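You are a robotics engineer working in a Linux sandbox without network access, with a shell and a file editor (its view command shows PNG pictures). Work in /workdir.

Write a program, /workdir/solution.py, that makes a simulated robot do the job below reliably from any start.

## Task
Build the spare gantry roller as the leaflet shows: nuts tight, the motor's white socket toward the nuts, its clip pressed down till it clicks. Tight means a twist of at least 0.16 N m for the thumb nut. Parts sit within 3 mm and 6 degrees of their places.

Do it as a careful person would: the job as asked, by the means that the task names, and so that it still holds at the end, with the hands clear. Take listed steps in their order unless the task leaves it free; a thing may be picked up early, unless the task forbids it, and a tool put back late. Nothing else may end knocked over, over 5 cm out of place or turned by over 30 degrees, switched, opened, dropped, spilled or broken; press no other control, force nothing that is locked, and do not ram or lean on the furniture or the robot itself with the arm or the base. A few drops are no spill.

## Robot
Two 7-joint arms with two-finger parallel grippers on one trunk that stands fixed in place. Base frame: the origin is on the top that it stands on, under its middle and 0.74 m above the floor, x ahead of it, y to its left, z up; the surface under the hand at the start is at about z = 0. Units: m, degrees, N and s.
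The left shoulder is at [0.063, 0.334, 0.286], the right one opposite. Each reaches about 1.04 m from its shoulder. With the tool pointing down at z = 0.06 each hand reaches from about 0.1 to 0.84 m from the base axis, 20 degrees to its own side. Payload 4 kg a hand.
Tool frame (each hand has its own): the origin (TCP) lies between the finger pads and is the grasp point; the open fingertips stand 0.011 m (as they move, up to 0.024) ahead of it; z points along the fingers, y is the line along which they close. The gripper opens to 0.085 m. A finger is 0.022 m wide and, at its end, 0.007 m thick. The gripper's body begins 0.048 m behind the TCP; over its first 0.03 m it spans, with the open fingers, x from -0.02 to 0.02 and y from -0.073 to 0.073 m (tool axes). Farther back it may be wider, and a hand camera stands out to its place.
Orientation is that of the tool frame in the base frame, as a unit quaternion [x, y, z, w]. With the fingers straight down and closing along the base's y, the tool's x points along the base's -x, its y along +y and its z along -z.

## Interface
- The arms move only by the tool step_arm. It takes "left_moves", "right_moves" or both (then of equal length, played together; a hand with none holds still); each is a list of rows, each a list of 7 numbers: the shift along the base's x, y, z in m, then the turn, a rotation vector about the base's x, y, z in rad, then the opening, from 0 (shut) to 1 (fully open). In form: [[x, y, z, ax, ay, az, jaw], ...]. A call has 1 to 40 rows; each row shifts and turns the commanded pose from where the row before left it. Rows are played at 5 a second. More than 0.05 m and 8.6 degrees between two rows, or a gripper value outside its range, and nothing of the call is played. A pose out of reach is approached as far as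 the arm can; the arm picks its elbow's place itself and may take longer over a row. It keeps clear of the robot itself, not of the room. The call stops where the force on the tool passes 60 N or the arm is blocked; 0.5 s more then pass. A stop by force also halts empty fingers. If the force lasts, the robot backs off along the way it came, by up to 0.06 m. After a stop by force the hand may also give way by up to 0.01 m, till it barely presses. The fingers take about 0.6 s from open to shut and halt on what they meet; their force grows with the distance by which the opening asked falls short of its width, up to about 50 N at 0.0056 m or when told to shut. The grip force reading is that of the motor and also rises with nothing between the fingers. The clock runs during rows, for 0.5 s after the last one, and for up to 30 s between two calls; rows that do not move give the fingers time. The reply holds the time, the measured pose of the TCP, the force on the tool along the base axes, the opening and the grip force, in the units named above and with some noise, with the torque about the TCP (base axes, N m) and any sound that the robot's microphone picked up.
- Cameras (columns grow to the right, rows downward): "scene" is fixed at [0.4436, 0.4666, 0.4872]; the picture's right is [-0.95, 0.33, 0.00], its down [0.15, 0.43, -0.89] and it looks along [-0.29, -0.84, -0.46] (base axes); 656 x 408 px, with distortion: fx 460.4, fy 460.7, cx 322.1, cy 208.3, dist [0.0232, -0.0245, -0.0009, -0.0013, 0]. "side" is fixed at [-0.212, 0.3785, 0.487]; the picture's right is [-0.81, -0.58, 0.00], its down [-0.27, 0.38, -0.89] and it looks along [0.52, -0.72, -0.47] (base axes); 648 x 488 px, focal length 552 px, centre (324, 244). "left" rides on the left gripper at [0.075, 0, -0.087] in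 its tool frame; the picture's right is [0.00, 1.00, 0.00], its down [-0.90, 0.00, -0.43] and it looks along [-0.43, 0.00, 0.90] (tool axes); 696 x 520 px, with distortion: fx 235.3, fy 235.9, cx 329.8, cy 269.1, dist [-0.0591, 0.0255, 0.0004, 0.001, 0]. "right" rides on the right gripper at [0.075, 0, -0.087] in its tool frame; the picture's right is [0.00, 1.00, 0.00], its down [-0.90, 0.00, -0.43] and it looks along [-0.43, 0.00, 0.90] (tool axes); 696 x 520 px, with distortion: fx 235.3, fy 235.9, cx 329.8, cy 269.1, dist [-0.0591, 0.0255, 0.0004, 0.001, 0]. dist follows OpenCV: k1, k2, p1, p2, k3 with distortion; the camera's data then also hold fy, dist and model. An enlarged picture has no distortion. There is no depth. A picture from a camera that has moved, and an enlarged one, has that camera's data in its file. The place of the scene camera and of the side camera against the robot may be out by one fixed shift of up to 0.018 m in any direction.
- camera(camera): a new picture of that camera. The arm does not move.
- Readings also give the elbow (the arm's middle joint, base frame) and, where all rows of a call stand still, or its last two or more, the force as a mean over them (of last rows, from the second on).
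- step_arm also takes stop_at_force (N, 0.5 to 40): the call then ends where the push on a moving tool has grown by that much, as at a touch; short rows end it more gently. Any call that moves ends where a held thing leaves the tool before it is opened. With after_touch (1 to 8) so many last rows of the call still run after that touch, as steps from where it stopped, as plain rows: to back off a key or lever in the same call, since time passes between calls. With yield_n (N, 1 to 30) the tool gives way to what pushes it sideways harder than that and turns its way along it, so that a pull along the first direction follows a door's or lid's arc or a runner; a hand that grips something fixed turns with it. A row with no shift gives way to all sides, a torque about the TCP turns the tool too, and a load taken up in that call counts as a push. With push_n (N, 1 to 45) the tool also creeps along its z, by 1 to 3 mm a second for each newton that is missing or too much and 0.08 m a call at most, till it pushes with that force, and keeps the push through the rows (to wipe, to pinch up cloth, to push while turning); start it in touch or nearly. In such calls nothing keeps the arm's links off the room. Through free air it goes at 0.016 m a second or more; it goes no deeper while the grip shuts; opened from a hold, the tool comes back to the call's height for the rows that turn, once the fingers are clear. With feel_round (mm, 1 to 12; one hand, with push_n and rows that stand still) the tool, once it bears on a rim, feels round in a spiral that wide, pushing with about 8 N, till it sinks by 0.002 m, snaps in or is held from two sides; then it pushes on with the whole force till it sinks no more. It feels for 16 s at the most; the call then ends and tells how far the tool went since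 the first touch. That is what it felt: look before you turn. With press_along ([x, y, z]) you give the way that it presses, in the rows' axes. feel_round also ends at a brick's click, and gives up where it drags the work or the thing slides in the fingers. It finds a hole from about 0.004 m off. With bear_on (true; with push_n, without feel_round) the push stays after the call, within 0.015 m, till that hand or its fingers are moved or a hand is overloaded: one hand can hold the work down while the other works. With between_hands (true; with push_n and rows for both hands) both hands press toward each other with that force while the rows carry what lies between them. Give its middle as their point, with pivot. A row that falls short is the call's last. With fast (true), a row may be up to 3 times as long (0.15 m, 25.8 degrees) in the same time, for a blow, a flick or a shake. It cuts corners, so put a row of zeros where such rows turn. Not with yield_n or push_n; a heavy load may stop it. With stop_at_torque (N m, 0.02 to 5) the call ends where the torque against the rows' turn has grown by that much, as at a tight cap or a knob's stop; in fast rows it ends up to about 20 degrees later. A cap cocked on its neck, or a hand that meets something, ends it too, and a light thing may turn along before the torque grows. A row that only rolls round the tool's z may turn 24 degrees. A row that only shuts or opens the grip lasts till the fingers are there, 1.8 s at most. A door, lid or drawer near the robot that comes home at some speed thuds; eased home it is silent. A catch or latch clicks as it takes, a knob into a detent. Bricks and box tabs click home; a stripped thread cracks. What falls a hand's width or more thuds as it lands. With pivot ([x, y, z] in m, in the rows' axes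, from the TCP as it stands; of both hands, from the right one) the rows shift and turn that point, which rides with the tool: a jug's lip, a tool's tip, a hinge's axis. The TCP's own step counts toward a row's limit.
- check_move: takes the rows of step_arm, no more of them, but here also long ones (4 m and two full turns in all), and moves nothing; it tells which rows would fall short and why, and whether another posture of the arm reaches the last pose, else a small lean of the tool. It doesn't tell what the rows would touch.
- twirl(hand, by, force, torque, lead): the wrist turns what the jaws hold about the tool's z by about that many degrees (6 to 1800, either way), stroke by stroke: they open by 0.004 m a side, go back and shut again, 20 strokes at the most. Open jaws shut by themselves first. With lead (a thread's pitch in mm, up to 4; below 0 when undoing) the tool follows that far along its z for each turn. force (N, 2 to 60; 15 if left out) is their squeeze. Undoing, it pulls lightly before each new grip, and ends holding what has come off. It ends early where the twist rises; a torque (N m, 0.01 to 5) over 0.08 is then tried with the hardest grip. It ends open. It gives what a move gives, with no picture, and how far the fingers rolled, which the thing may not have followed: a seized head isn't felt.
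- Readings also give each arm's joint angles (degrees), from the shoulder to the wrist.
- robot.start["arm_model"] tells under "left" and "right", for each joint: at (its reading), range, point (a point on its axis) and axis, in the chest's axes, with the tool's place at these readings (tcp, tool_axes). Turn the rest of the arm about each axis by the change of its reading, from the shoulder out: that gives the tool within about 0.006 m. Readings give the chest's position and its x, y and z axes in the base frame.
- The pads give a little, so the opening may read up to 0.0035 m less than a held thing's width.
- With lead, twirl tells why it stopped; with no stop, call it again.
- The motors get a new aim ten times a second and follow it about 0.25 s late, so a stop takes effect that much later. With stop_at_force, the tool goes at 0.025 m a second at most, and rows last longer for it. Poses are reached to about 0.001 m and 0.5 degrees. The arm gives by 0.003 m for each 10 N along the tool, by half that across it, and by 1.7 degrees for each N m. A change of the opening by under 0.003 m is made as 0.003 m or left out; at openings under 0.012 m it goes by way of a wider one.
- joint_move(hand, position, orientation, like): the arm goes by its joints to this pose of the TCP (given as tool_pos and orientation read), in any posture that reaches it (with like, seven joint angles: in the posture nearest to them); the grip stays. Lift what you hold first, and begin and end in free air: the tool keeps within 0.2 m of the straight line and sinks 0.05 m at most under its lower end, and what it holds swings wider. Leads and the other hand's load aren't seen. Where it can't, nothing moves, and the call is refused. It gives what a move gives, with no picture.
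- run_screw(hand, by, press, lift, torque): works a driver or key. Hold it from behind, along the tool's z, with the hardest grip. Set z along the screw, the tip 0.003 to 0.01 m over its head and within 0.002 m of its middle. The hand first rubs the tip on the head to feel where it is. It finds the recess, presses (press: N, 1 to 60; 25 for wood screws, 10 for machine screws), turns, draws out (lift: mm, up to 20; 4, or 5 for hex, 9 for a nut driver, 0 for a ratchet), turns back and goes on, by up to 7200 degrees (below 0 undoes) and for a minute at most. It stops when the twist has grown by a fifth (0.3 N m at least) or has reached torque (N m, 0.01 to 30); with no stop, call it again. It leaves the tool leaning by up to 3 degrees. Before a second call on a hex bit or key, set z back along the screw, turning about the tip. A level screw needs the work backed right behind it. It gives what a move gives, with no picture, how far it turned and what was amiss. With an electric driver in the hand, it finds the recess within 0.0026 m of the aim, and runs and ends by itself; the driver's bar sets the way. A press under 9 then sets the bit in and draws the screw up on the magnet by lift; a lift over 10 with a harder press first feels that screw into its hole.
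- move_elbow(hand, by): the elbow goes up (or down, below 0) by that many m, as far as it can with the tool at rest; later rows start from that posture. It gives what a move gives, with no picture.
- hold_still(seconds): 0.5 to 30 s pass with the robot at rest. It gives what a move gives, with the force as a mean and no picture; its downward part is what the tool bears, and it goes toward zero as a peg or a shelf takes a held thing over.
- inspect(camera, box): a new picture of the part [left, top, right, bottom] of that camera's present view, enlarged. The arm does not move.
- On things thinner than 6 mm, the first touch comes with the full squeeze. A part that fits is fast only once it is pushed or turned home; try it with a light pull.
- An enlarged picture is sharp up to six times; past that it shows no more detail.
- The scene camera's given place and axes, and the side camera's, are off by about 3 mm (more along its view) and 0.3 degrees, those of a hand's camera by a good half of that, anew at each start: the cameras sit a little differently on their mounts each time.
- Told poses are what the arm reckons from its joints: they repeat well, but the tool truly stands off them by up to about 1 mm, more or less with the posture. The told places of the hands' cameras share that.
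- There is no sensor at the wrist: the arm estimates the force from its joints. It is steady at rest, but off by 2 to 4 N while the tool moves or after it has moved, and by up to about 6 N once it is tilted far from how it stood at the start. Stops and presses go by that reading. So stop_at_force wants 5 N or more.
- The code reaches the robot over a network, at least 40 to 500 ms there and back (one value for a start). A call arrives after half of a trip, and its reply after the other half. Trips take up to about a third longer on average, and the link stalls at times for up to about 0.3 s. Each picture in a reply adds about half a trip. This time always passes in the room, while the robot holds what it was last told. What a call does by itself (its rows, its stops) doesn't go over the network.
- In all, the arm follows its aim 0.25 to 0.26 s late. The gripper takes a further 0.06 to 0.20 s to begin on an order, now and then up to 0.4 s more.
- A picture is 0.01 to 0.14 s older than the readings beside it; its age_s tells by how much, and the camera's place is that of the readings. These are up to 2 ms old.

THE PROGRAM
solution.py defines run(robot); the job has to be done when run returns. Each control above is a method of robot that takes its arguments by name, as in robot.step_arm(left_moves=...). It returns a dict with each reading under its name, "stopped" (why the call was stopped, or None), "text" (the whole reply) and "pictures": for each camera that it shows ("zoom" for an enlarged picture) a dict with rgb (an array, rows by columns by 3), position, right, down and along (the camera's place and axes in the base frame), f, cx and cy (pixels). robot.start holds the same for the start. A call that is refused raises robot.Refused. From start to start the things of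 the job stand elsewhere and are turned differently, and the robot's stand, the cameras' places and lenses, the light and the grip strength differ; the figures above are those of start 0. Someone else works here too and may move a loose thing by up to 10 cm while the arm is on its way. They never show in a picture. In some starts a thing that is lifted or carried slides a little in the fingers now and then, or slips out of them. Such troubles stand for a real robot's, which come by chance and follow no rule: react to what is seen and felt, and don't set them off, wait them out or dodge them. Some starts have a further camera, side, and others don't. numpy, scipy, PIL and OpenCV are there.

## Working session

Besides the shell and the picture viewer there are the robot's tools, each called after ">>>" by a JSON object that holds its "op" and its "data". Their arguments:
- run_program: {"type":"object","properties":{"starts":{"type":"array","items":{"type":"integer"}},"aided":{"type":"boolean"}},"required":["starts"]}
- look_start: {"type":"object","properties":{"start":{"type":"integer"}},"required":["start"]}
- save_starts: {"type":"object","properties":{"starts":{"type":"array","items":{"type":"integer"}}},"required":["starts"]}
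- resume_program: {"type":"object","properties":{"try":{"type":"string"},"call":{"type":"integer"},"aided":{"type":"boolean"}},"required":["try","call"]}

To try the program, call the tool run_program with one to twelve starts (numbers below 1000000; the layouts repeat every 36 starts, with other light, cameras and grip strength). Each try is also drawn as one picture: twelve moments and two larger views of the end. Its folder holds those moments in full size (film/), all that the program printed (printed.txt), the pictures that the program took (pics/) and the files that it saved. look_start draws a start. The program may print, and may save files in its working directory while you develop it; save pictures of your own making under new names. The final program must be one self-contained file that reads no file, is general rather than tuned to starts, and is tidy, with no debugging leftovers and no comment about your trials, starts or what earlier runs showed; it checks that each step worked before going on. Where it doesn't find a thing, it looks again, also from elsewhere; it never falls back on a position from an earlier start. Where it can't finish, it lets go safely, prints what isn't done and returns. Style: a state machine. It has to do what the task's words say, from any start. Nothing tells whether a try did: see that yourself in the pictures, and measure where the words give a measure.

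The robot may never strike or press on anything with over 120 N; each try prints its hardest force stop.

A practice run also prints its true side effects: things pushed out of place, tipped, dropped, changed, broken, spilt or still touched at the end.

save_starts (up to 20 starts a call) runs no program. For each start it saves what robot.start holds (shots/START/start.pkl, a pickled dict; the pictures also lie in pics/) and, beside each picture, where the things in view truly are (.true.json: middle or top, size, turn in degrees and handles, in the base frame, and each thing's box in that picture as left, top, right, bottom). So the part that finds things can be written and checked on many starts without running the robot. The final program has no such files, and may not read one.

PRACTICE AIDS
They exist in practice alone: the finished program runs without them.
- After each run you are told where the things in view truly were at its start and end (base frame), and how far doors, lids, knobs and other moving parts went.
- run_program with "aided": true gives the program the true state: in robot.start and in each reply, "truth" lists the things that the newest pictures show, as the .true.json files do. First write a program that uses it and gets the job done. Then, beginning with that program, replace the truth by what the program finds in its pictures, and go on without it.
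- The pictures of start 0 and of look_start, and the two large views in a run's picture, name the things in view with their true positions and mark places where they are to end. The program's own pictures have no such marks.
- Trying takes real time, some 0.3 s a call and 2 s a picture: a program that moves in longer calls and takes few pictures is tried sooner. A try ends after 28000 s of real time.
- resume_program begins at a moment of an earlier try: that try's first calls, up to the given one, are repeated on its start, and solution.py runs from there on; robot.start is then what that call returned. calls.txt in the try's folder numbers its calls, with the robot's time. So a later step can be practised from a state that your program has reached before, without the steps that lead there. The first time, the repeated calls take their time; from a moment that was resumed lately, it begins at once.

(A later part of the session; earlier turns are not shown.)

```bash
cd /workdir && cat src/i_job.py
```

```text
# ---------------------------------------------------------------- the job

PATIENCE = 12       # setbacks with one part before the job is given up
NUT_TWIST = 0.25    # N m; tight is 0.16


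class Job:
    """The state machine. Each state is a method that returns the next one."""

    def __init__(self, robot):
        self.link = Link(robot)
        self.hands = [Hand(name, self.link) for name in HANDS]
        self.room = Room()
        self.planner = Planner(self.room, self.hands)
        self.lookout = Lookout(self.planner)
        self.todo = [(shape, seat) for shape, places in STEPS for seat in places]
        self.surveyed, self.setbacks = False, 0
        self.plan = None
        self.in_hand = None     # the held part's pose in the tool's frame
        self.goal = None        # the pose in which it is to be let go
        self.last_seen = None   # where a part was before it went missing

    def work(self, state):
        while state:
            try:
                state = state()
            except Trouble as trouble:
                print(f"{state.__name__}: {trouble}")
                self.setbacks += 1
                state = self.recover if self.setbacks <= PATIENCE else self.give_up

    # -- what the states need to know

    @property
    def hand(self):
        return self.planner.working

    @property
    def seat(self):
        return self.room.jig @ self.todo[0][1]

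    def wanted(self, shape):
        return sum(each is shape for each, _ in self.todo)

    def loose(self, shape):
        parts = [part for part in self.room.parts if part.shape is shape and not part.seated]
        return sorted(parts, key=lambda part: -part.score)[:self.wanted(shape)]

    def missing(self):
        return [shape for shape in STOCK if len(self.loose(shape)) < self.wanted(shape)]

    def holding(self):
        hand = self.hand
        return (self.in_hand is not None and hand.gap > hand.jaw * FULL_GAP + 0.5 * MM
                and abs(hand.gap - self.plan.grip.width) < 4 * MM)

    def lose(self, part):
        self.room.parts = [other for other in self.room.parts if other is not part]
        self.last_seen = part.pose[:3, 3]

    def entry(self):
        """How far over its goal the held part first has to fit."""
        shape = self.plan.part.shape
        if not self.plan.to_seat:
            return 0.005
        if shape in (MOTOR, CLIP):
            return 0.0092 if shape is MOTOR else 0.048
        return (PIN_TIP if shape is IDLER else BOLT_TIP) * MM - lowest_point(shape, self.goal)

    def withdraw(self, reach, rise=0.0):
        """Takes the hand straight back as far as the reach's hover, or higher."""
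        hand, way = self.hand, reach.hover[:3, 3] - reach.tool[:3, 3]
        share = (reach.hover[2, 3] - hand.order[2, 3]) / way[2]
        if share > 0:
            hover = shift(*share * way) @ hand.order
            hand.move((shift(*0.08 * share * way) @ hand.order, 0.003), (hover, 0.02), (shift(z=rise) @ hover, 0.025))

    # -- finding

    def orient(self):
        """Finds the jig, the leaflet and the walls before an arm comes down."""
        room = self.room
        near = [hand.first_view for hand in self.hands]
        fixed = [View(picture) for name, picture in self.link.robot.start["pictures"].items() if name not in HANDS]
        room.jig = find_jig(near + fixed)
        for step in ((-0.06, 0.1, 0.05), (0, -0.2, 0), (-0.08, 0.1, 0.05)):
            if room.jig is None:
                for hand in self.hands[::1 if step[1] > 0 else -1]:
                    hand.move((shift(*step) @ hand.order, 0.025))
                near = [hand.picture() for hand in self.hands]
                room.jig = find_jig(near)
        if room.jig is None:
            return self.give_up
        for view, hand in zip(near, self.hands):
            learn_bench(view, room.jig)
            hand.first_view.bench = view.bench
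        room.furniture = [find_leaflet(near, room.jig), NEXT_WORKPLACE.moved(room.jig)]
        for view in near:
            view.blockers += room.furniture
        room.walls = find_walls(near, room.jig)
        return self.survey

    def survey(self):
        """Lists the parts on the bench and maps what else stands there."""
        cells = self.lookout.bench_cells(0.03)
        weights = np.exp(-((carry(inverse(self.room.jig), cells)[:, :2] / (0.4, 0.6)) ** 2).sum(1))
        for station in range(7):
            if station < 3 or self.missing():
                self.lookout.look_around(cells, weights, STOCK, fallen=station > 4)
        self.room.clutter = map_clutter(self.lookout.overviews, self.room)
        self.surveyed = True
        return self.choose

    def seek(self):
        """Looks for a missing part: first around where it was, then farther and farther off."""
        cells = self.lookout.bench_cells(0.02)
        middle = self.room.jig[:3, 3] if self.last_seen is None else self.last_seen
        spread = norm((cells - middle)[:, :2])
        weights = np.exp(-(spread / 0.12) ** 2) + 0.02 * np.exp(-spread / 0.3)
        shapes = [shape for shape in STOCK if self.wanted(shape)]
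        self.last_seen = None
        for station in range(7):
            self.lookout.look_around(cells, weights, shapes, 0.25 if station < 2 else 0.33, fallen=True)
            if self.todo[0][0] not in self.missing():
                return self.choose
        raise Trouble(f"a {self.todo[0][0].name} is not to be seen")

    # -- fetching

    def choose(self):
        if not self.todo:
            return self.finish
        self.plan = None
        parts = self.loose(self.todo[0][0])
        if not parts or self.last_seen is not None:
            return self.seek
        parts.sort(key=lambda part: norm(part.pose[:3, 3] - self.hand.pose[:3, 3]) + len(part.tried))
        tactics = Tactics(self.planner, {hand: self.planner.change_cost(hand) for hand in self.hands})
        self.plan = tactics.choose(parts, self.seat)
        if self.plan is None:
            self.lose(parts[0])
            raise Trouble(f"no way to take a {parts[0].shape.name}")
        return self.approach

    def approach(self):
        plan, part = self.plan, self.plan.part
        self.lookout.take_up(plan.hand, plan.grip.opening)
        part.tried.append(plan.pick.tool)
        self.planner.travel(plan.hand, plan.pick, later=[plan.place.joints])
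        found = self.lookout.locate(plan.hand, part)
        if found.score < 0.42:
            self.lose(part)
            raise Trouble(f"the {part.shape.name} is not where it was")
        change, correction = step_between(part.pose, found.pose), found.pose @ inverse(part.pose)
        part.pose = found.pose
        if (abs(change) > leeway(6, 6, 6, 8)).any():
            part.tried.pop()
            self.setbacks += 0.5
            return self.choose if self.setbacks <= PATIENCE else self.give_up
        plan.pick.tool, plan.pick.hover = correction @ plan.pick.tool, correction @ plan.pick.hover
        return self.pick

    def pick(self):
        plan, hand = self.plan, self.hand
        tool, hover = plan.pick.tool, plan.pick.hover
        try:
            if hand.feel((shift(*0.7 * (hover - tool)[:3, 3]) @ tool, 0.005), (tool, 0.005), force=8):
                raise Trouble("the fingers met something")
            self.in_hand = inverse(plan.grip.pose)
            hand.set_gap(plan.grip.width - 0.004 if plan.part.shape is CLIP else 0)
            if not self.holding():
                self.in_hand = None
                hand.set_gap(plan.grip.opening)
                self.lose(plan.part)
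                raise Trouble(f"the fingers did not get the {plan.part.shape.name}")
        finally:
            self.withdraw(plan.pick, 0.015)
        return self.bring

    def bring(self):
        plan = self.plan
        plan.part.tried.append(plan.place.tool)
        self.planner.travel(self.hand, plan.place, plan.part, self.in_hand)
        return self.aim

    # -- seating

    def aim(self):
        """Measures the part in the fingers and its seat with one camera from one place."""
        plan, hand, shape = self.plan, self.hand, self.plan.part.shape
        held = self.lookout.in_fingers(hand, shape, self.in_hand)
        if held.support > 0.35:
            self.in_hand = held.pose
        self.goal = plan.place.tool @ inverse(plan.grip.pose)
        if plan.to_seat:
            seat = self.lookout.seat_from(hand, shape, self.todo[0][1], shape.placed(hand.pose @ self.in_hand))
            self.goal = seat @ inverse(self.seat) @ self.goal
        return self.insert

    def insert(self):
        plan, hand, shape = self.plan, self.hand, self.plan.part.shape
        tool, entry = self.goal @ inverse(self.in_hand), self.entry()
        height = hand.order[2, 3] - tool[2, 3]
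        legs = [(max(height - 0.004, entry + 0.008), 5), (entry + 0.002, 5), (entry - 0.003, 2)]
        legs += [(0.003, 5)] * bool(entry > 0.008) + [(-0.001, 2)]
        hand.feel(*((shift(z=rise) @ tool, pace * MM) for rise, pace in legs))
        if shape is NUT and plan.to_seat:
            return self.tighten
        allowed = {PLATE: 0.0025, MOTOR: 0.0025, CLIP: 0.012}.get(shape, max(entry - 0.006, 0.0025))
        if plan.to_seat and hand.pose[2, 3] - tool[2, 3] > allowed:
            hand.check(hand.play(hand.still(3), push_n=8, feel_round=3, press_along=[0, 0, -1]))
        if hand.pose[2, 3] - tool[2, 3] > (allowed if plan.to_seat else 0.006):
            raise Trouble(f"the {shape.name} does not go down")
        return self.release

    def tighten(self):
        hand = self.hand
        for _ in range(4):
            reply = self.link.call("twirl", hand=hand.name, by=720, lead=1.25, torque=NUT_TWIST, force=15)
            hand.order, hand.jaw = hand.pose, hand.gap / FULL_GAP
            self.lookout.close_look(hand, NUT, self.goal, 0.01)
            if reply["stopped"]:
                break
        return self.release

    def release(self):
        plan, hand = self.plan, self.hand
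        self.in_hand, plan.part.pose = None, self.goal
        hand.set_gap(plan.grip.opening)
        self.withdraw(plan.place, 0.02)
        if not plan.to_seat:
            plan.part.tried.clear()
            self.setbacks += 1
            return self.choose if self.setbacks <= PATIENCE else self.give_up
        return self.press if plan.part.shape is CLIP else self.verify

    def press(self):
        """Presses the clip home with the shut fingertips."""
        plan, hand = self.plan, self.hand
        self.lookout.close_look(hand, CLIP, self.goal, 0.01)
        hand.set_gap(0)
        top = shift(*self.goal[:3, 3]) @ shift(z=0.0522 + fingertip(0))
        tools = [top @ turn("z", yaw) @ POINT_DOWN for yaw in range(0, 360, 30)]
        reaches = [self.planner.reach(hand, self.room.gauge(), tool, shift(z=0.035) @ tool) for tool in tools]
        reach = min(filter(None, reaches), key=lambda each: each.cost + travel_time(hand.joints, each.joints))
        self.planner.travel(hand, reach)
        hand.feel((reach.tool, 0.003))
        for force in (15, 25, 35, 45):
            reply = hand.play(hand.still(8), push_n=force)
            if "click" in reply["text"]:
                break
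        self.withdraw(reach, 0.02)
        hand.set_gap(FULL_GAP)
        return self.verify

    def verify(self):
        part = self.plan.part
        if not self.lookout.on_seat(self.hand, part, self.seat):
            self.lose(part)
            raise Trouble(f"the {part.shape.name} is not on its seat")
        part.pose, part.seated = self.seat, True
        self.todo.pop(0)
        self.setbacks = 0
        return self.choose

    # -- setbacks and endings

    def recover(self):
        """Gets the hand clear, and goes on from what it still holds."""
        plan, hand = self.plan, self.hand
        if not self.surveyed:
            return self.orient if self.room.jig is None else self.survey
        if self.in_hand is None:
            return self.choose
        at_seat = plan.to_seat and norm((hand.pose @ self.in_hand - self.seat)[:2, 3]) < 0.01
        if not self.holding():
            plan.part.pose, self.in_hand = hand.pose @ self.in_hand, None
            self.withdraw(plan.place if at_seat else plan.pick, 0.02)
            hand.set_gap(plan.grip.opening)
            if at_seat:
                return self.verify
            self.lose(plan.part)
            return self.seek
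        if norm((hand.pose - plan.place.tool)[:2, 3]) < 0.03:
            self.withdraw(plan.place)
        tactics = Tactics(self.planner, {hand: 0})
        onward = tactics.transfer(plan.part, None, self.seat, [plan.grip], True) if plan.to_seat else None
        if onward is None or self.setbacks % 4 > 2:
            onward = tactics.detour(plan.part, None, self.seat, [plan.grip]) or onward
        self.plan = onward or plan
        return self.bring

    def finish(self):
        with contextlib.suppress(Trouble):
            self.hand.move((shift(z=0.05) @ self.hand.order, 0.02))
        print("The gantry roller is built.")

    def give_up(self):
        """Lowers whatever is held until it rests, lets go, and tells what is left to do."""
        hand = self.hand
        with contextlib.suppress(Trouble):
            if self.holding():
                start = hand.order
                hand.feel((shift(z=-lowest_point(self.plan.part.shape, start @ self.in_hand)) @ start, 0.005))
                hand.set_gap(self.plan.grip.opening)
                hand.move((start, 0.02))
        print("Not done:", ", ".join(shape.name for shape, _ in self.todo))


def run(robot):
    job = Job(robot)
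    job.work(job.orient)
```

```bash
cd /workdir && cat src/a_geometry.py src/b_shapes.py
```

```text
"""Builds the spare gantry roller on its jig.

The parts are found by fitting their known shapes to the hand cameras' pictures.
A small planner picks the hand, the grip and the arm's posture, and a state
machine takes every part through finding, picking, seating and checking.
Poses are 4 x 4 matrices in metres; the drawings of the parts are in millimetres.
"""
import contextlib
import copy
import functools
import itertools
from dataclasses import dataclass, field

import cv2
import numpy as np
from scipy import ndimage
from scipy.optimize import least_squares
from scipy.spatial import ConvexHull, cKDTree
from scipy.spatial.transform import Rotation

MM = 0.001
DEG = np.pi / 180
HANDS = ("left", "right")


# ---------------------------------------------------------------- geometry

def norm(vectors):
    return np.linalg.norm(vectors, axis=-1)


def unit(vectors):
    return vectors / (norm(vectors)[..., None] + 1e-12)


def frame(axes=np.eye(3), place=(0, 0, 0)):
    pose = np.eye(4)
    pose[:3, :3], pose[:3, 3] = axes, place
    return pose


def shift(x=0.0, y=0.0, z=0.0):
    return frame(place=(x, y, z))


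def turn(axis, degrees):
    return frame(Rotation.from_euler(axis, degrees, degrees=True).as_matrix())


def inverse(pose):
    return frame(pose[:3, :3].T, -pose[:3, :3].T @ pose[:3, 3])


def carry(pose, points):
    return np.asarray(points) @ pose[:3, :3].T + pose[:3, 3]


def nudged(pose, step):
    """The pose shifted by step[:3] and turned about its own origin by step[3:]."""
    return frame(Rotation.from_rotvec(step[3:]).as_matrix() @ pose[:3, :3], pose[:3, 3] + step[:3])


def step_between(start, end):
    spin = Rotation.from_matrix(end[:3, :3] @ start[:3, :3].T).as_rotvec()
    return np.r_[end[:3, 3] - start[:3, 3], spin]


def despun(pose, like):
    """The pose, turned about its own z until its x comes nearest to the other pose's."""
    return pose @ turn("z", np.arctan2(like[:3, 0] @ pose[:3, 1], like[:3, 0] @ pose[:3, 0]) / DEG)


def circle(radius, x=0.0, y=0.0, count=64):
    angles = np.arange(count) * 2 * np.pi / count
    return np.c_[x + radius * np.cos(angles), y + radius * np.sin(angles)]


def rectangle(x0, x1, y0, y1):
    return np.array([(x1, y0), (x1, y1), (x0, y1), (x0, y0)], float)


def octagon(half, cut):
    far = half - cut
    return np.array([(half, -far), (half, far), (far, half), (-far, half),
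                     (-half, far), (-half, -far), (-far, -half), (far, -half)])


def rounded(corners, radii, count=8):
    """A convex, anticlockwise polygon with its corners rounded off."""
    corners = np.asarray(corners, float)
    outward = unit(np.roll(corners, -1, 0) - corners)[:, ::-1] * (1, -1)
    arcs = []
    for corner, radius, before, after in zip(corners, radii, np.roll(outward, 1, 0), outward):
        middle = corner - radius * (before + after) / (1 + before @ after)
        angles = np.arctan2(before[1], before[0]) + np.linspace(0, np.arccos(before @ after), count)
        arcs.append(middle + radius * np.c_[np.cos(angles), np.sin(angles)])
    return np.vstack(arcs)


def raised(outline, z):
    return np.c_[outline, np.full(len(outline), z)]


class Solid:
    """A convex body, kept as its corners and the planes that bound it."""

    def __init__(self, corners, planes=None):
        self.corners = np.asarray(corners, float)
        if planes is None:
            planes = np.unique(ConvexHull(self.corners).equations.round(6), axis=0)
        self.planes = planes
        self.middle = (self.corners.min(0) + self.corners.max(0)) / 2
        self.radius = norm(self.corners - self.middle).max()

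    def moved(self, pose):
        return Solid(carry(pose, self.corners), self.planes @ inverse(pose))

    def distance(self, points):
        return (points @ self.planes[:, :3].T + self.planes[:, 3]).max(-1)

    def blocks(self, points, eye, inset):
        """Which of the sight lines from the eye to the points pass through the body."""
        near = points @ self.planes[:, :3].T + self.planes[:, 3] + inset
        far = self.planes[:, :3] @ eye + self.planes[:, 3] + inset
        crossing = near / np.where(near == far, 1e-12, near - far)
        enters = np.where(near > 0, np.where(far > 0, np.inf, crossing), 0).max(1)
        return enters < np.where(far > 0, crossing, 1).min(1)


def prism(outline, z0, z1):
    """The solid over a convex outline; all in millimetres."""
    return Solid(np.vstack([raised(outline, z0), raised(outline, z1)]) * MM)


def box(x0, x1, y0, y1, z0, z1):
    return prism(rectangle(x0, x1, y0, y1), z0, z1)


def hidden(points, eye, solids, inset=-MM):
    result = np.zeros(len(points), bool)
    sights = unit(points - eye)
    for solid in solids:
        offset = solid.middle - eye
        close = offset @ offset - (sights @ offset) ** 2 < (solid.radius + abs(inset)) ** 2
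        close = np.flatnonzero(close & ~result)
        if len(close):
            result[close] = solid.blocks(points[close], eye, inset)
    return result


def distance_to(solids, points, cap):
    """Distance from each point to the nearest solid, at most cap."""
    result = np.full(len(points), float(cap))
    for solid in solids:
        close = np.flatnonzero(((points - solid.middle) ** 2).sum(1) < (solid.radius + cap) ** 2)
        if len(close):
            result[close] = np.minimum(result[close], solid.distance(points[close]))
    return result


# ---------------------------------------------------------------- drawings of the parts

GREY, BLUE, ORANGE, DARK, WOOD, TABLE = range(6)
UP, DOWN, OUT, IN = (0, 1), (0, -1), (1, 0), (-1, 0)


class Shape:
    """A thing as a camera sees it: edges, coloured patches and convex solids.

    An edge sample lies between two faces. It counts in full where just one of
    them is turned to the camera, and by its crease weight where both are.
    """

    def __init__(self, name, pitch):
        self.name, self.pitch = name, pitch
        self.rims = np.zeros((0, 13))
        self.patches = np.zeros((0, 7))
        self.barrels, self.solids = [], []

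    def _add(self, points, tangents, face, other_face, crease):
        columns = [np.broadcast_to(c, points.shape) for c in (points * MM, tangents, face, other_face)]
        self.rims = np.vstack([self.rims, np.c_[np.hstack(columns), np.full(len(points), crease)]])

    def line(self, start, end, face, other_face=None, crease=1.0):
        start, end = np.array(start, float), np.array(end, float)
        count = max(2, int(norm(end - start) / self.pitch))
        points = start + np.outer((np.arange(count) + 0.5) / count, end - start)
        self._add(points, unit(end - start), face, face if other_face is None else other_face, crease)

    def loop(self, outline, z, face, other_face=None, crease=1.0):
        """A closed edge at height z; the faces' normals are (outward, upward) pairs."""
        sides = np.roll(outline, -1, 0) - outline
        walked = np.r_[0, np.cumsum(norm(sides))]
        count = max(10, int(walked[-1] / self.pitch))
        at = (np.arange(count) + 0.5) * walked[-1] / count
        side = np.searchsorted(walked, at) - 1
        along = unit(sides)[side]
        points = outline[side] + along * (at - walked[side])[:, None]
        faces = [raised(along[:, ::-1] * (out, -out), up) for out, up in (face, other_face or face)]
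        self._add(raised(points, z), raised(along, 0), *faces, crease)

    def block(self, outline, z0, z1, top=0.5, bottom=0.5, uprights=None):
        """A prism; top, bottom and uprights are crease weights, None for no such edges."""
        self.solids.append(prism(outline[::max(1, len(outline) // 16)], z0, z1))
        for z, face, crease in ((z1, UP, top), (z0, DOWN, bottom)):
            if crease is not None:
                self.loop(outline, z, face, OUT, crease)
        if uprights is not None:
            outward = raised(unit(np.roll(outline, -1, 0) - outline)[:, ::-1] * (1, -1), 0)
            for corner, before, after in zip(outline, np.roll(outward, 1, 0), outward):
                self.line((*corner, z0), (*corner, z1), before, after, uprights)

    def barrel(self, radius, z0, z1, x=0.0, y=0.0):
        """A cylinder's two flanks, which wander with the viewpoint."""
        heights = np.linspace(z0, z1, max(3, int((z1 - z0) / self.pitch))) * MM
        self.barrels.append((np.array([x, y]) * MM, radius * MM, heights))

    def paint(self, colour, points, face):
        points = np.asarray(points, float) * MM
        self.patches = np.vstack([self.patches, np.c_[points, np.broadcast_to(face, points.shape),
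                                                     np.full(len(points), colour)]])

    def placed(self, pose):
        return [solid.moved(pose) for solid in self.solids]

    def edges(self, pose, eye, blockers=()):
        """Points, tangents and weights of the edges that the eye sees, in the shape's frame."""
        own_eye = carry(inverse(pose), eye)
        sights = unit(own_eye - self.rims[:, :3])
        facing = sum(((self.rims[:, k:k + 3] * sights).sum(1) > 0.05).astype(int) for k in (6, 9))
        rows = [np.c_[self.rims[:, :6], np.choose(facing, [0.0, 1.0, self.rims[:, 12]])]]
        for middle, radius, heights in self.barrels:
            offset = own_eye[:2] - middle
            if norm(offset) > 0.15 * norm(own_eye):
                bearing, spread = np.arctan2(offset[1], offset[0]), np.arccos(radius / norm(offset))
                for angle in (bearing - spread, bearing + spread):
                    x, y = middle + radius * np.array([np.cos(angle), np.sin(angle)])
                    rows.append([(x, y, z, 0, 0, 1, 1) for z in heights])
        rows = np.vstack(rows)
        rows = rows[rows[:, 6] > 0]
        rows = rows[self._in_sight(rows[:, :3], pose, eye, blockers)]
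        return rows[:, :3], rows[:, 3:6], rows[:, 6]

    def colours(self, pose, eye, blockers=()):
        sights = unit(carry(inverse(pose), eye) - self.patches[:, :3])
        rows = self.patches[(self.patches[:, 3:6] * sights).sum(1) > 0.3]
        rows = rows[self._in_sight(rows[:, :3], pose, eye, blockers)]
        return rows[:, :3], rows[:, 6].astype(int)

    def _in_sight(self, points, pose, eye, blockers):
        free = ~hidden(points, carry(inverse(pose), eye), self.solids, 0.9 * MM)
        return free & ~hidden(carry(pose, points), eye, blockers, -0.3 * MM)


BOLTS = ((0, 42), (0, -42), (-51.5, 0))
PINS = ((26.27, 14), (26.27, -14))
BOLT_TIP, PIN_TIP = 65.6, 49.8
SEAT_X, PLATE_TOP = 47.4, 58.8


def draw_jig():
    """Origin on the bench between the two side bolts, x toward the motor's end."""
    jig = Shape("jig", 4)
    jig.block(rounded(rectangle(-81.7, 86.3, -85, 85), [12.2] * 4), 0, 12, top=0.7, bottom=0.2)
    base = [(73.87, -28.14), (73.87, 28.14), (-2.64, 62.34), (-79.08, 0), (-2.64, -62.34)]
    jig.block(rounded(base, [6.8, 6.8, 18.06, 17.5, 18.06]), 11.6, 14.9, top=0)
    for x, y in BOLTS:
        jig.solids.append(prism(circle(4, x, y, 8), 15, BOLT_TIP))
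        jig.loop(circle(3, x, y), BOLT_TIP, UP)
        jig.barrel(4, 48, 63, x, y)
    for x, y in PINS:
        jig.solids += [prism(circle(5, x, y, 8), 15, 30), prism(circle(2.4, x, y, 8), 30, PIN_TIP)]
        jig.barrel(2.4, 42, 48, x, y)
    jig.paint(WOOD, [(x, y, 12) for x in (-65, -35, 0, 35, 70) for y in (-73, 73)], (0, 0, 1))
    jig.paint(WOOD, [(x, y, 12) for x in (-65, 72) for y in (-47, 47)], (0, 0, 1))
    jig.paint(DARK, [(x, y, 15) for x in (-25, 0, 45, 62) for y in (-20, 0, 20)], (0, 0, 1))
    return jig


def draw_leaflet():
    """Origin in the middle of the lower edge; only the foot's edges and colours are drawn."""
    leaflet = Shape("leaflet", 5)
    slope = np.array([0.5, 0, 0.866])
    ends = np.array([(0, 210, 1), (0, -210, 1)])
    leaflet.line(*ends, (0, 0, 1))
    for end in ends:
        leaflet.line(end, end + 50 * slope, (0, 0, 1))
    leaflet.solids.append(Solid(np.vstack([ends, ends + 318 * slope, ends + (190, 0, 0)]) * MM))
    leaflet.paint(GREY, [(7, y, 12) for y in np.linspace(-200, 200, 15)], (0, 0, 1))
    leaflet.paint(TABLE, [(-10, y, 0) for y in np.linspace(-200, 200, 11)], (0, 0, 1))
    leaflet.paint(TABLE, [(x, y, 0) for x in (0, 5) for y in (-222, 222)], (0, 0, 1))
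    return leaflet


def draw_both_ends(shape, half_height, rims, patches):
    """Rims as (radius, depth, face, other face, crease) and patches as (colour, radius)."""
    for side in (1, -1):
        for radius, depth, face, other, crease in rims:
            shape.loop(circle(radius), side * (half_height - depth),
                       (face[0], side * face[1]), (other[0], side * other[1]), crease)
        for colour, radius in patches:
            shape.paint(colour, raised(circle(radius, count=10), side * half_height), (0, 0, side))


BEVEL, COUNTERSINK = (0.7, 0.7), (-0.7, 0.7)


def draw_spacer():
    spacer = Shape("spacer", 1.2)
    spacer.solids.append(prism(circle(8, count=12), -5, 5))
    draw_both_ends(spacer, 5, [(8, 0.7, BEVEL, OUT, 0.3), (7.3, 0, UP, BEVEL, 0.2),
                               (5, 0, UP, COUNTERSINK, 0.3), (4.2, 0.7, COUNTERSINK, IN, 0.8)], [(GREY, 6.2)])
    spacer.barrel(8, -3.5, 3.5)
    for face in raised(circle(1, count=8), 0):
        spacer.paint(GREY, [8 * face], face)
    return spacer


def draw_idler():
    idler = Shape("idler", 1.2)
    idler.solids += [prism(circle(radius, count=12), z0, z1) for radius, z0, z1 in ((9, 4, 6), (6.5, -6, 6), (9, -6, -4))]
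    draw_both_ends(idler, 6, [(9, 0, UP, OUT, 0.7), (4.75, 0, UP, UP, 0.6), (4.25, 0, UP, UP, 0.6),
                              (2.45, 0, UP, IN, 1.5)], [(GREY, 7), (GREY, 3.4)])
    idler.loop(circle(9), -5, UP, OUT, 0)
    idler.loop(circle(9), 5, DOWN, OUT, 0)
    return idler


def draw_wheel():
    wheel = Shape("wheel", 2)
    wheel.solids += [prism(circle(radius, count=16), z0, z1)
                     for radius, z0, z1 in ((16.9, 4.5, 7), (13, -7, 7), (16.9, -7, -4.5))]
    draw_both_ends(wheel, 7, [(16.9, 0.6, BEVEL, OUT, 0.2), (10.8, 0, UP, UP, 1), (9.1, 0, UP, UP, 1),
                              (5.9, 0, UP, UP, 1), (4.2, 0, UP, IN, 0.5)], [(ORANGE, 13), (ORANGE, 15), (DARK, 7.5)])
    for face in raised(circle(1, count=8), 0):
        wheel.paint(ORANGE, [14 * face], face)
    return wheel


def draw_nut():
    """The knob with its ten lobes is at +z, the narrow boss at -z."""
    nut = Shape("nut", 1.2)
    nut.solids += [prism(circle(14, count=16), -3.2, 8.5), prism(circle(9, count=12), -9, -3.2)]
    lobes = circle(13.5 - 0.72 * np.cos(np.arange(120) * np.pi / 6), count=120)
    nut.loop(lobes, 8, UP, OUT, 0.1)
    nut.loop(lobes, -3.7, DOWN, OUT, 0.1)
    nut.loop(circle(9), -9, DOWN, OUT, 0.2)
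    draw_both_ends(nut, 9, [(7, 0, UP, UP, 1), (4.45, 0, UP, COUNTERSINK, 1)], [(ORANGE, 5.7)])
    nut.paint(BLUE, raised(circle(10, count=12), 9), (0, 0, 1))
    nut.paint(BLUE, raised(circle(11.5, count=12), -3.7), (0, 0, -1))
    for face in raised(circle(1, count=8), 0):
        nut.paint(BLUE, [13.5 * face + (0, 0, 2)], face)
    return nut


def draw_plate():
    """Origin on the top face, between the side holes; axes as on the jig."""
    plate = Shape("plate", 3)
    corners = [(73.5, -28), (73.5, 28), (-2.6, 61.7), (-78, 0), (-2.6, -61.7)]
    plate.block(rounded(corners, [6, 6, 17.3, 17, 17.3]), -8.8, 0, top=0.4, bottom=0.4)
    for x, y in BOLTS:
        plate.loop(circle(4.3, x, y), 0, UP, UP, 1.5)
    plate.loop(circle(11.6, SEAT_X, 0), 0, UP, UP, 0.7)
    plate.loop(rectangle(SEAT_X - 24.65, SEAT_X + 24.65, -28.5, 28.5), 9.2, UP, OUT, 0.6)
    for side in (1, -1):
        near, far = sorted(SEAT_X + side * np.array([21.5, 24.65]))
        plate.solids.append(box(near, far, -28.5, 28.5, -2, 9.2))
        plate.solids.append(box(SEAT_X - 24.65, SEAT_X + 24.65, *sorted((side * 25.2, side * 28.5)), -2, 9.2))
        plate.line((SEAT_X + side * 21.5, -20, 9.2), (SEAT_X + side * 21.5, 20, 9.2), (0, 0, 1), crease=0.6)
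        plate.line((SEAT_X - 9, side * 25.2, 9.2), (SEAT_X + 9, side * 25.2, 9.2), (0, 0, 1), crease=0.6)
    plate.solids.append(box(-28, 15, -4, 4, -2, 12))
    plate.paint(GREY, [(x, side * y, 0) for side in (1, -1) for x, y in
                       ((-62, 2), (-42, 14), (-25, 28), (-20, 14), (0, 16), (-10, 44), (0, 30), (13, 44), (30, 38))], (0, 0, 1))
    return plate


def draw_motor():
    """Origin in the middle of the front face, z toward the back, the socket on the -x side."""
    motor = Shape("motor", 2.5)
    motor.block(octagon(20.9, 2.7), 0, 9, top=None, bottom=0.1, uprights=0)
    motor.block(octagon(20.5, 5), 9, 38, top=None, bottom=None, uprights=0)
    motor.block(octagon(20.9, 2.7), 38, 48, top=0.1, bottom=None, uprights=0)
    motor.solids += [prism(circle(7.9, count=10), -28, 0), box(-26.9, -20, -8, 8, 36, 46)]
    motor.barrel(7.9, -24, -11)
    for x, y in itertools.product((15.5, -15.5), repeat=2):
        motor.loop(circle(2.8, x, y), 48, UP)
    motor.loop(rectangle(5, 17.5, -11.5, 11.5), 48, UP)
    for y in (-8, 8):
        motor.line((-26.9, y, 37), (-26.9, y, 45), (-1, 0, 0), (0, np.sign(y), 0), 0.4)
        motor.line((-26, y, 46), (-21.5, y, 46), (0, 0, 1), (0, np.sign(y), 0), 0.4)
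    for z, face in ((36, -1), (46, 1)):
        motor.line((-26.9, -7, z), (-26.9, 7, z), (-1, 0, 0), (0, 0, face), 0.4)
    motor.paint(GREY, [(-24, y, 46) for y in (-5, 0, 5)] + [(16, y, 48) for y in (-9, 0, 9)], (0, 0, 1))
    motor.paint(DARK, [(x, y, 48) for x in (-15, -7, 0) for y in (-9, 9)], (0, 0, 1))
    motor.paint(GREY, [(-26.9, y, z) for y in (-7, 0, 7) for z in (36.7, 45.3)], (-1, 0, 0))
    for face, across in zip(raised(circle(1, count=4), 0), raised(np.roll(circle(1, count=4), 1, 0), 0)):
        motor.paint(DARK, [20.6 * face + k * across + (0, 0, z) for k in (-12, 12) for z in (5, 24, 43)], face)
        motor.paint(GREY, [7 * face + (0, 0, -14)], face)
    for y in (-8, 8):
        motor.paint(GREY, [(-24, y, z) for z in (38, 41, 44)], (0, np.sign(y), 0))
    return motor


def draw_clip():
    """Origin between the tips of the legs, z toward the bridge, y from leg to leg."""
    clip = Shape("clip", 2)
    outer, inner, top, under, half = 24.65, 21.75, 52.2, 48.3, 9.9
    clip.solids += [box(-half, half, inner, outer, 0, top), box(-half, half, -outer, -inner, 0, top),
                    box(-half, half, -outer, outer, under, top)]
    for x, side in itertools.product((1, -1), repeat=2):
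        flank = (x, 0, 0)
        clip.line((x * half, side * outer, 3), (x * half, side * outer, top - 3), flank, (0, side, 0), 0.4)
        clip.line((x * half, side * inner, 3), (x * half, side * inner, under - 8), flank, (0, -side, 0), 0.4)
        clip.line((x * half, side, top), (x * half, side * (outer - 3), top), flank, (0, 0, 1), 0.4)
        clip.line((x * half, 0, under), (x * half, side * 11, under), flank, (0, 0, -1), 0.4)
        clip.paint(BLUE, [(x * half, side * 23.2, z) for z in (6, 18, 30, 42)] + [(x * half, side * 10, 50.2)], flank)
        clip.paint(BLUE, [(x * 5, side * outer, z) for z in (10, 40)], (0, side, 0))
        clip.paint(BLUE, [(x * 5, side * inner, z) for z in (10, 30)], (0, -side, 0))
        clip.paint(BLUE, [(x * 5, side * y, top) for y in (6, 18)], (0, 0, 1))
        clip.line((x, side * outer, top - 0.6), (x * 9, side * outer, top - 0.6), (0, side, 0), (0, 0, 1), 0.2)
        clip.line((x, side * 23.2, 0), (x * 9, side * 23.2, 0), (0, side, 0.1), (0, -side, 0.1))
    return clip


JIG, LEAFLET = draw_jig(), draw_leaflet()
SPACER, IDLER, WHEEL, NUT = draw_spacer(), draw_idler(), draw_wheel(), draw_nut()
PLATE, MOTOR, CLIP = draw_plate(), draw_motor(), draw_clip()
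```

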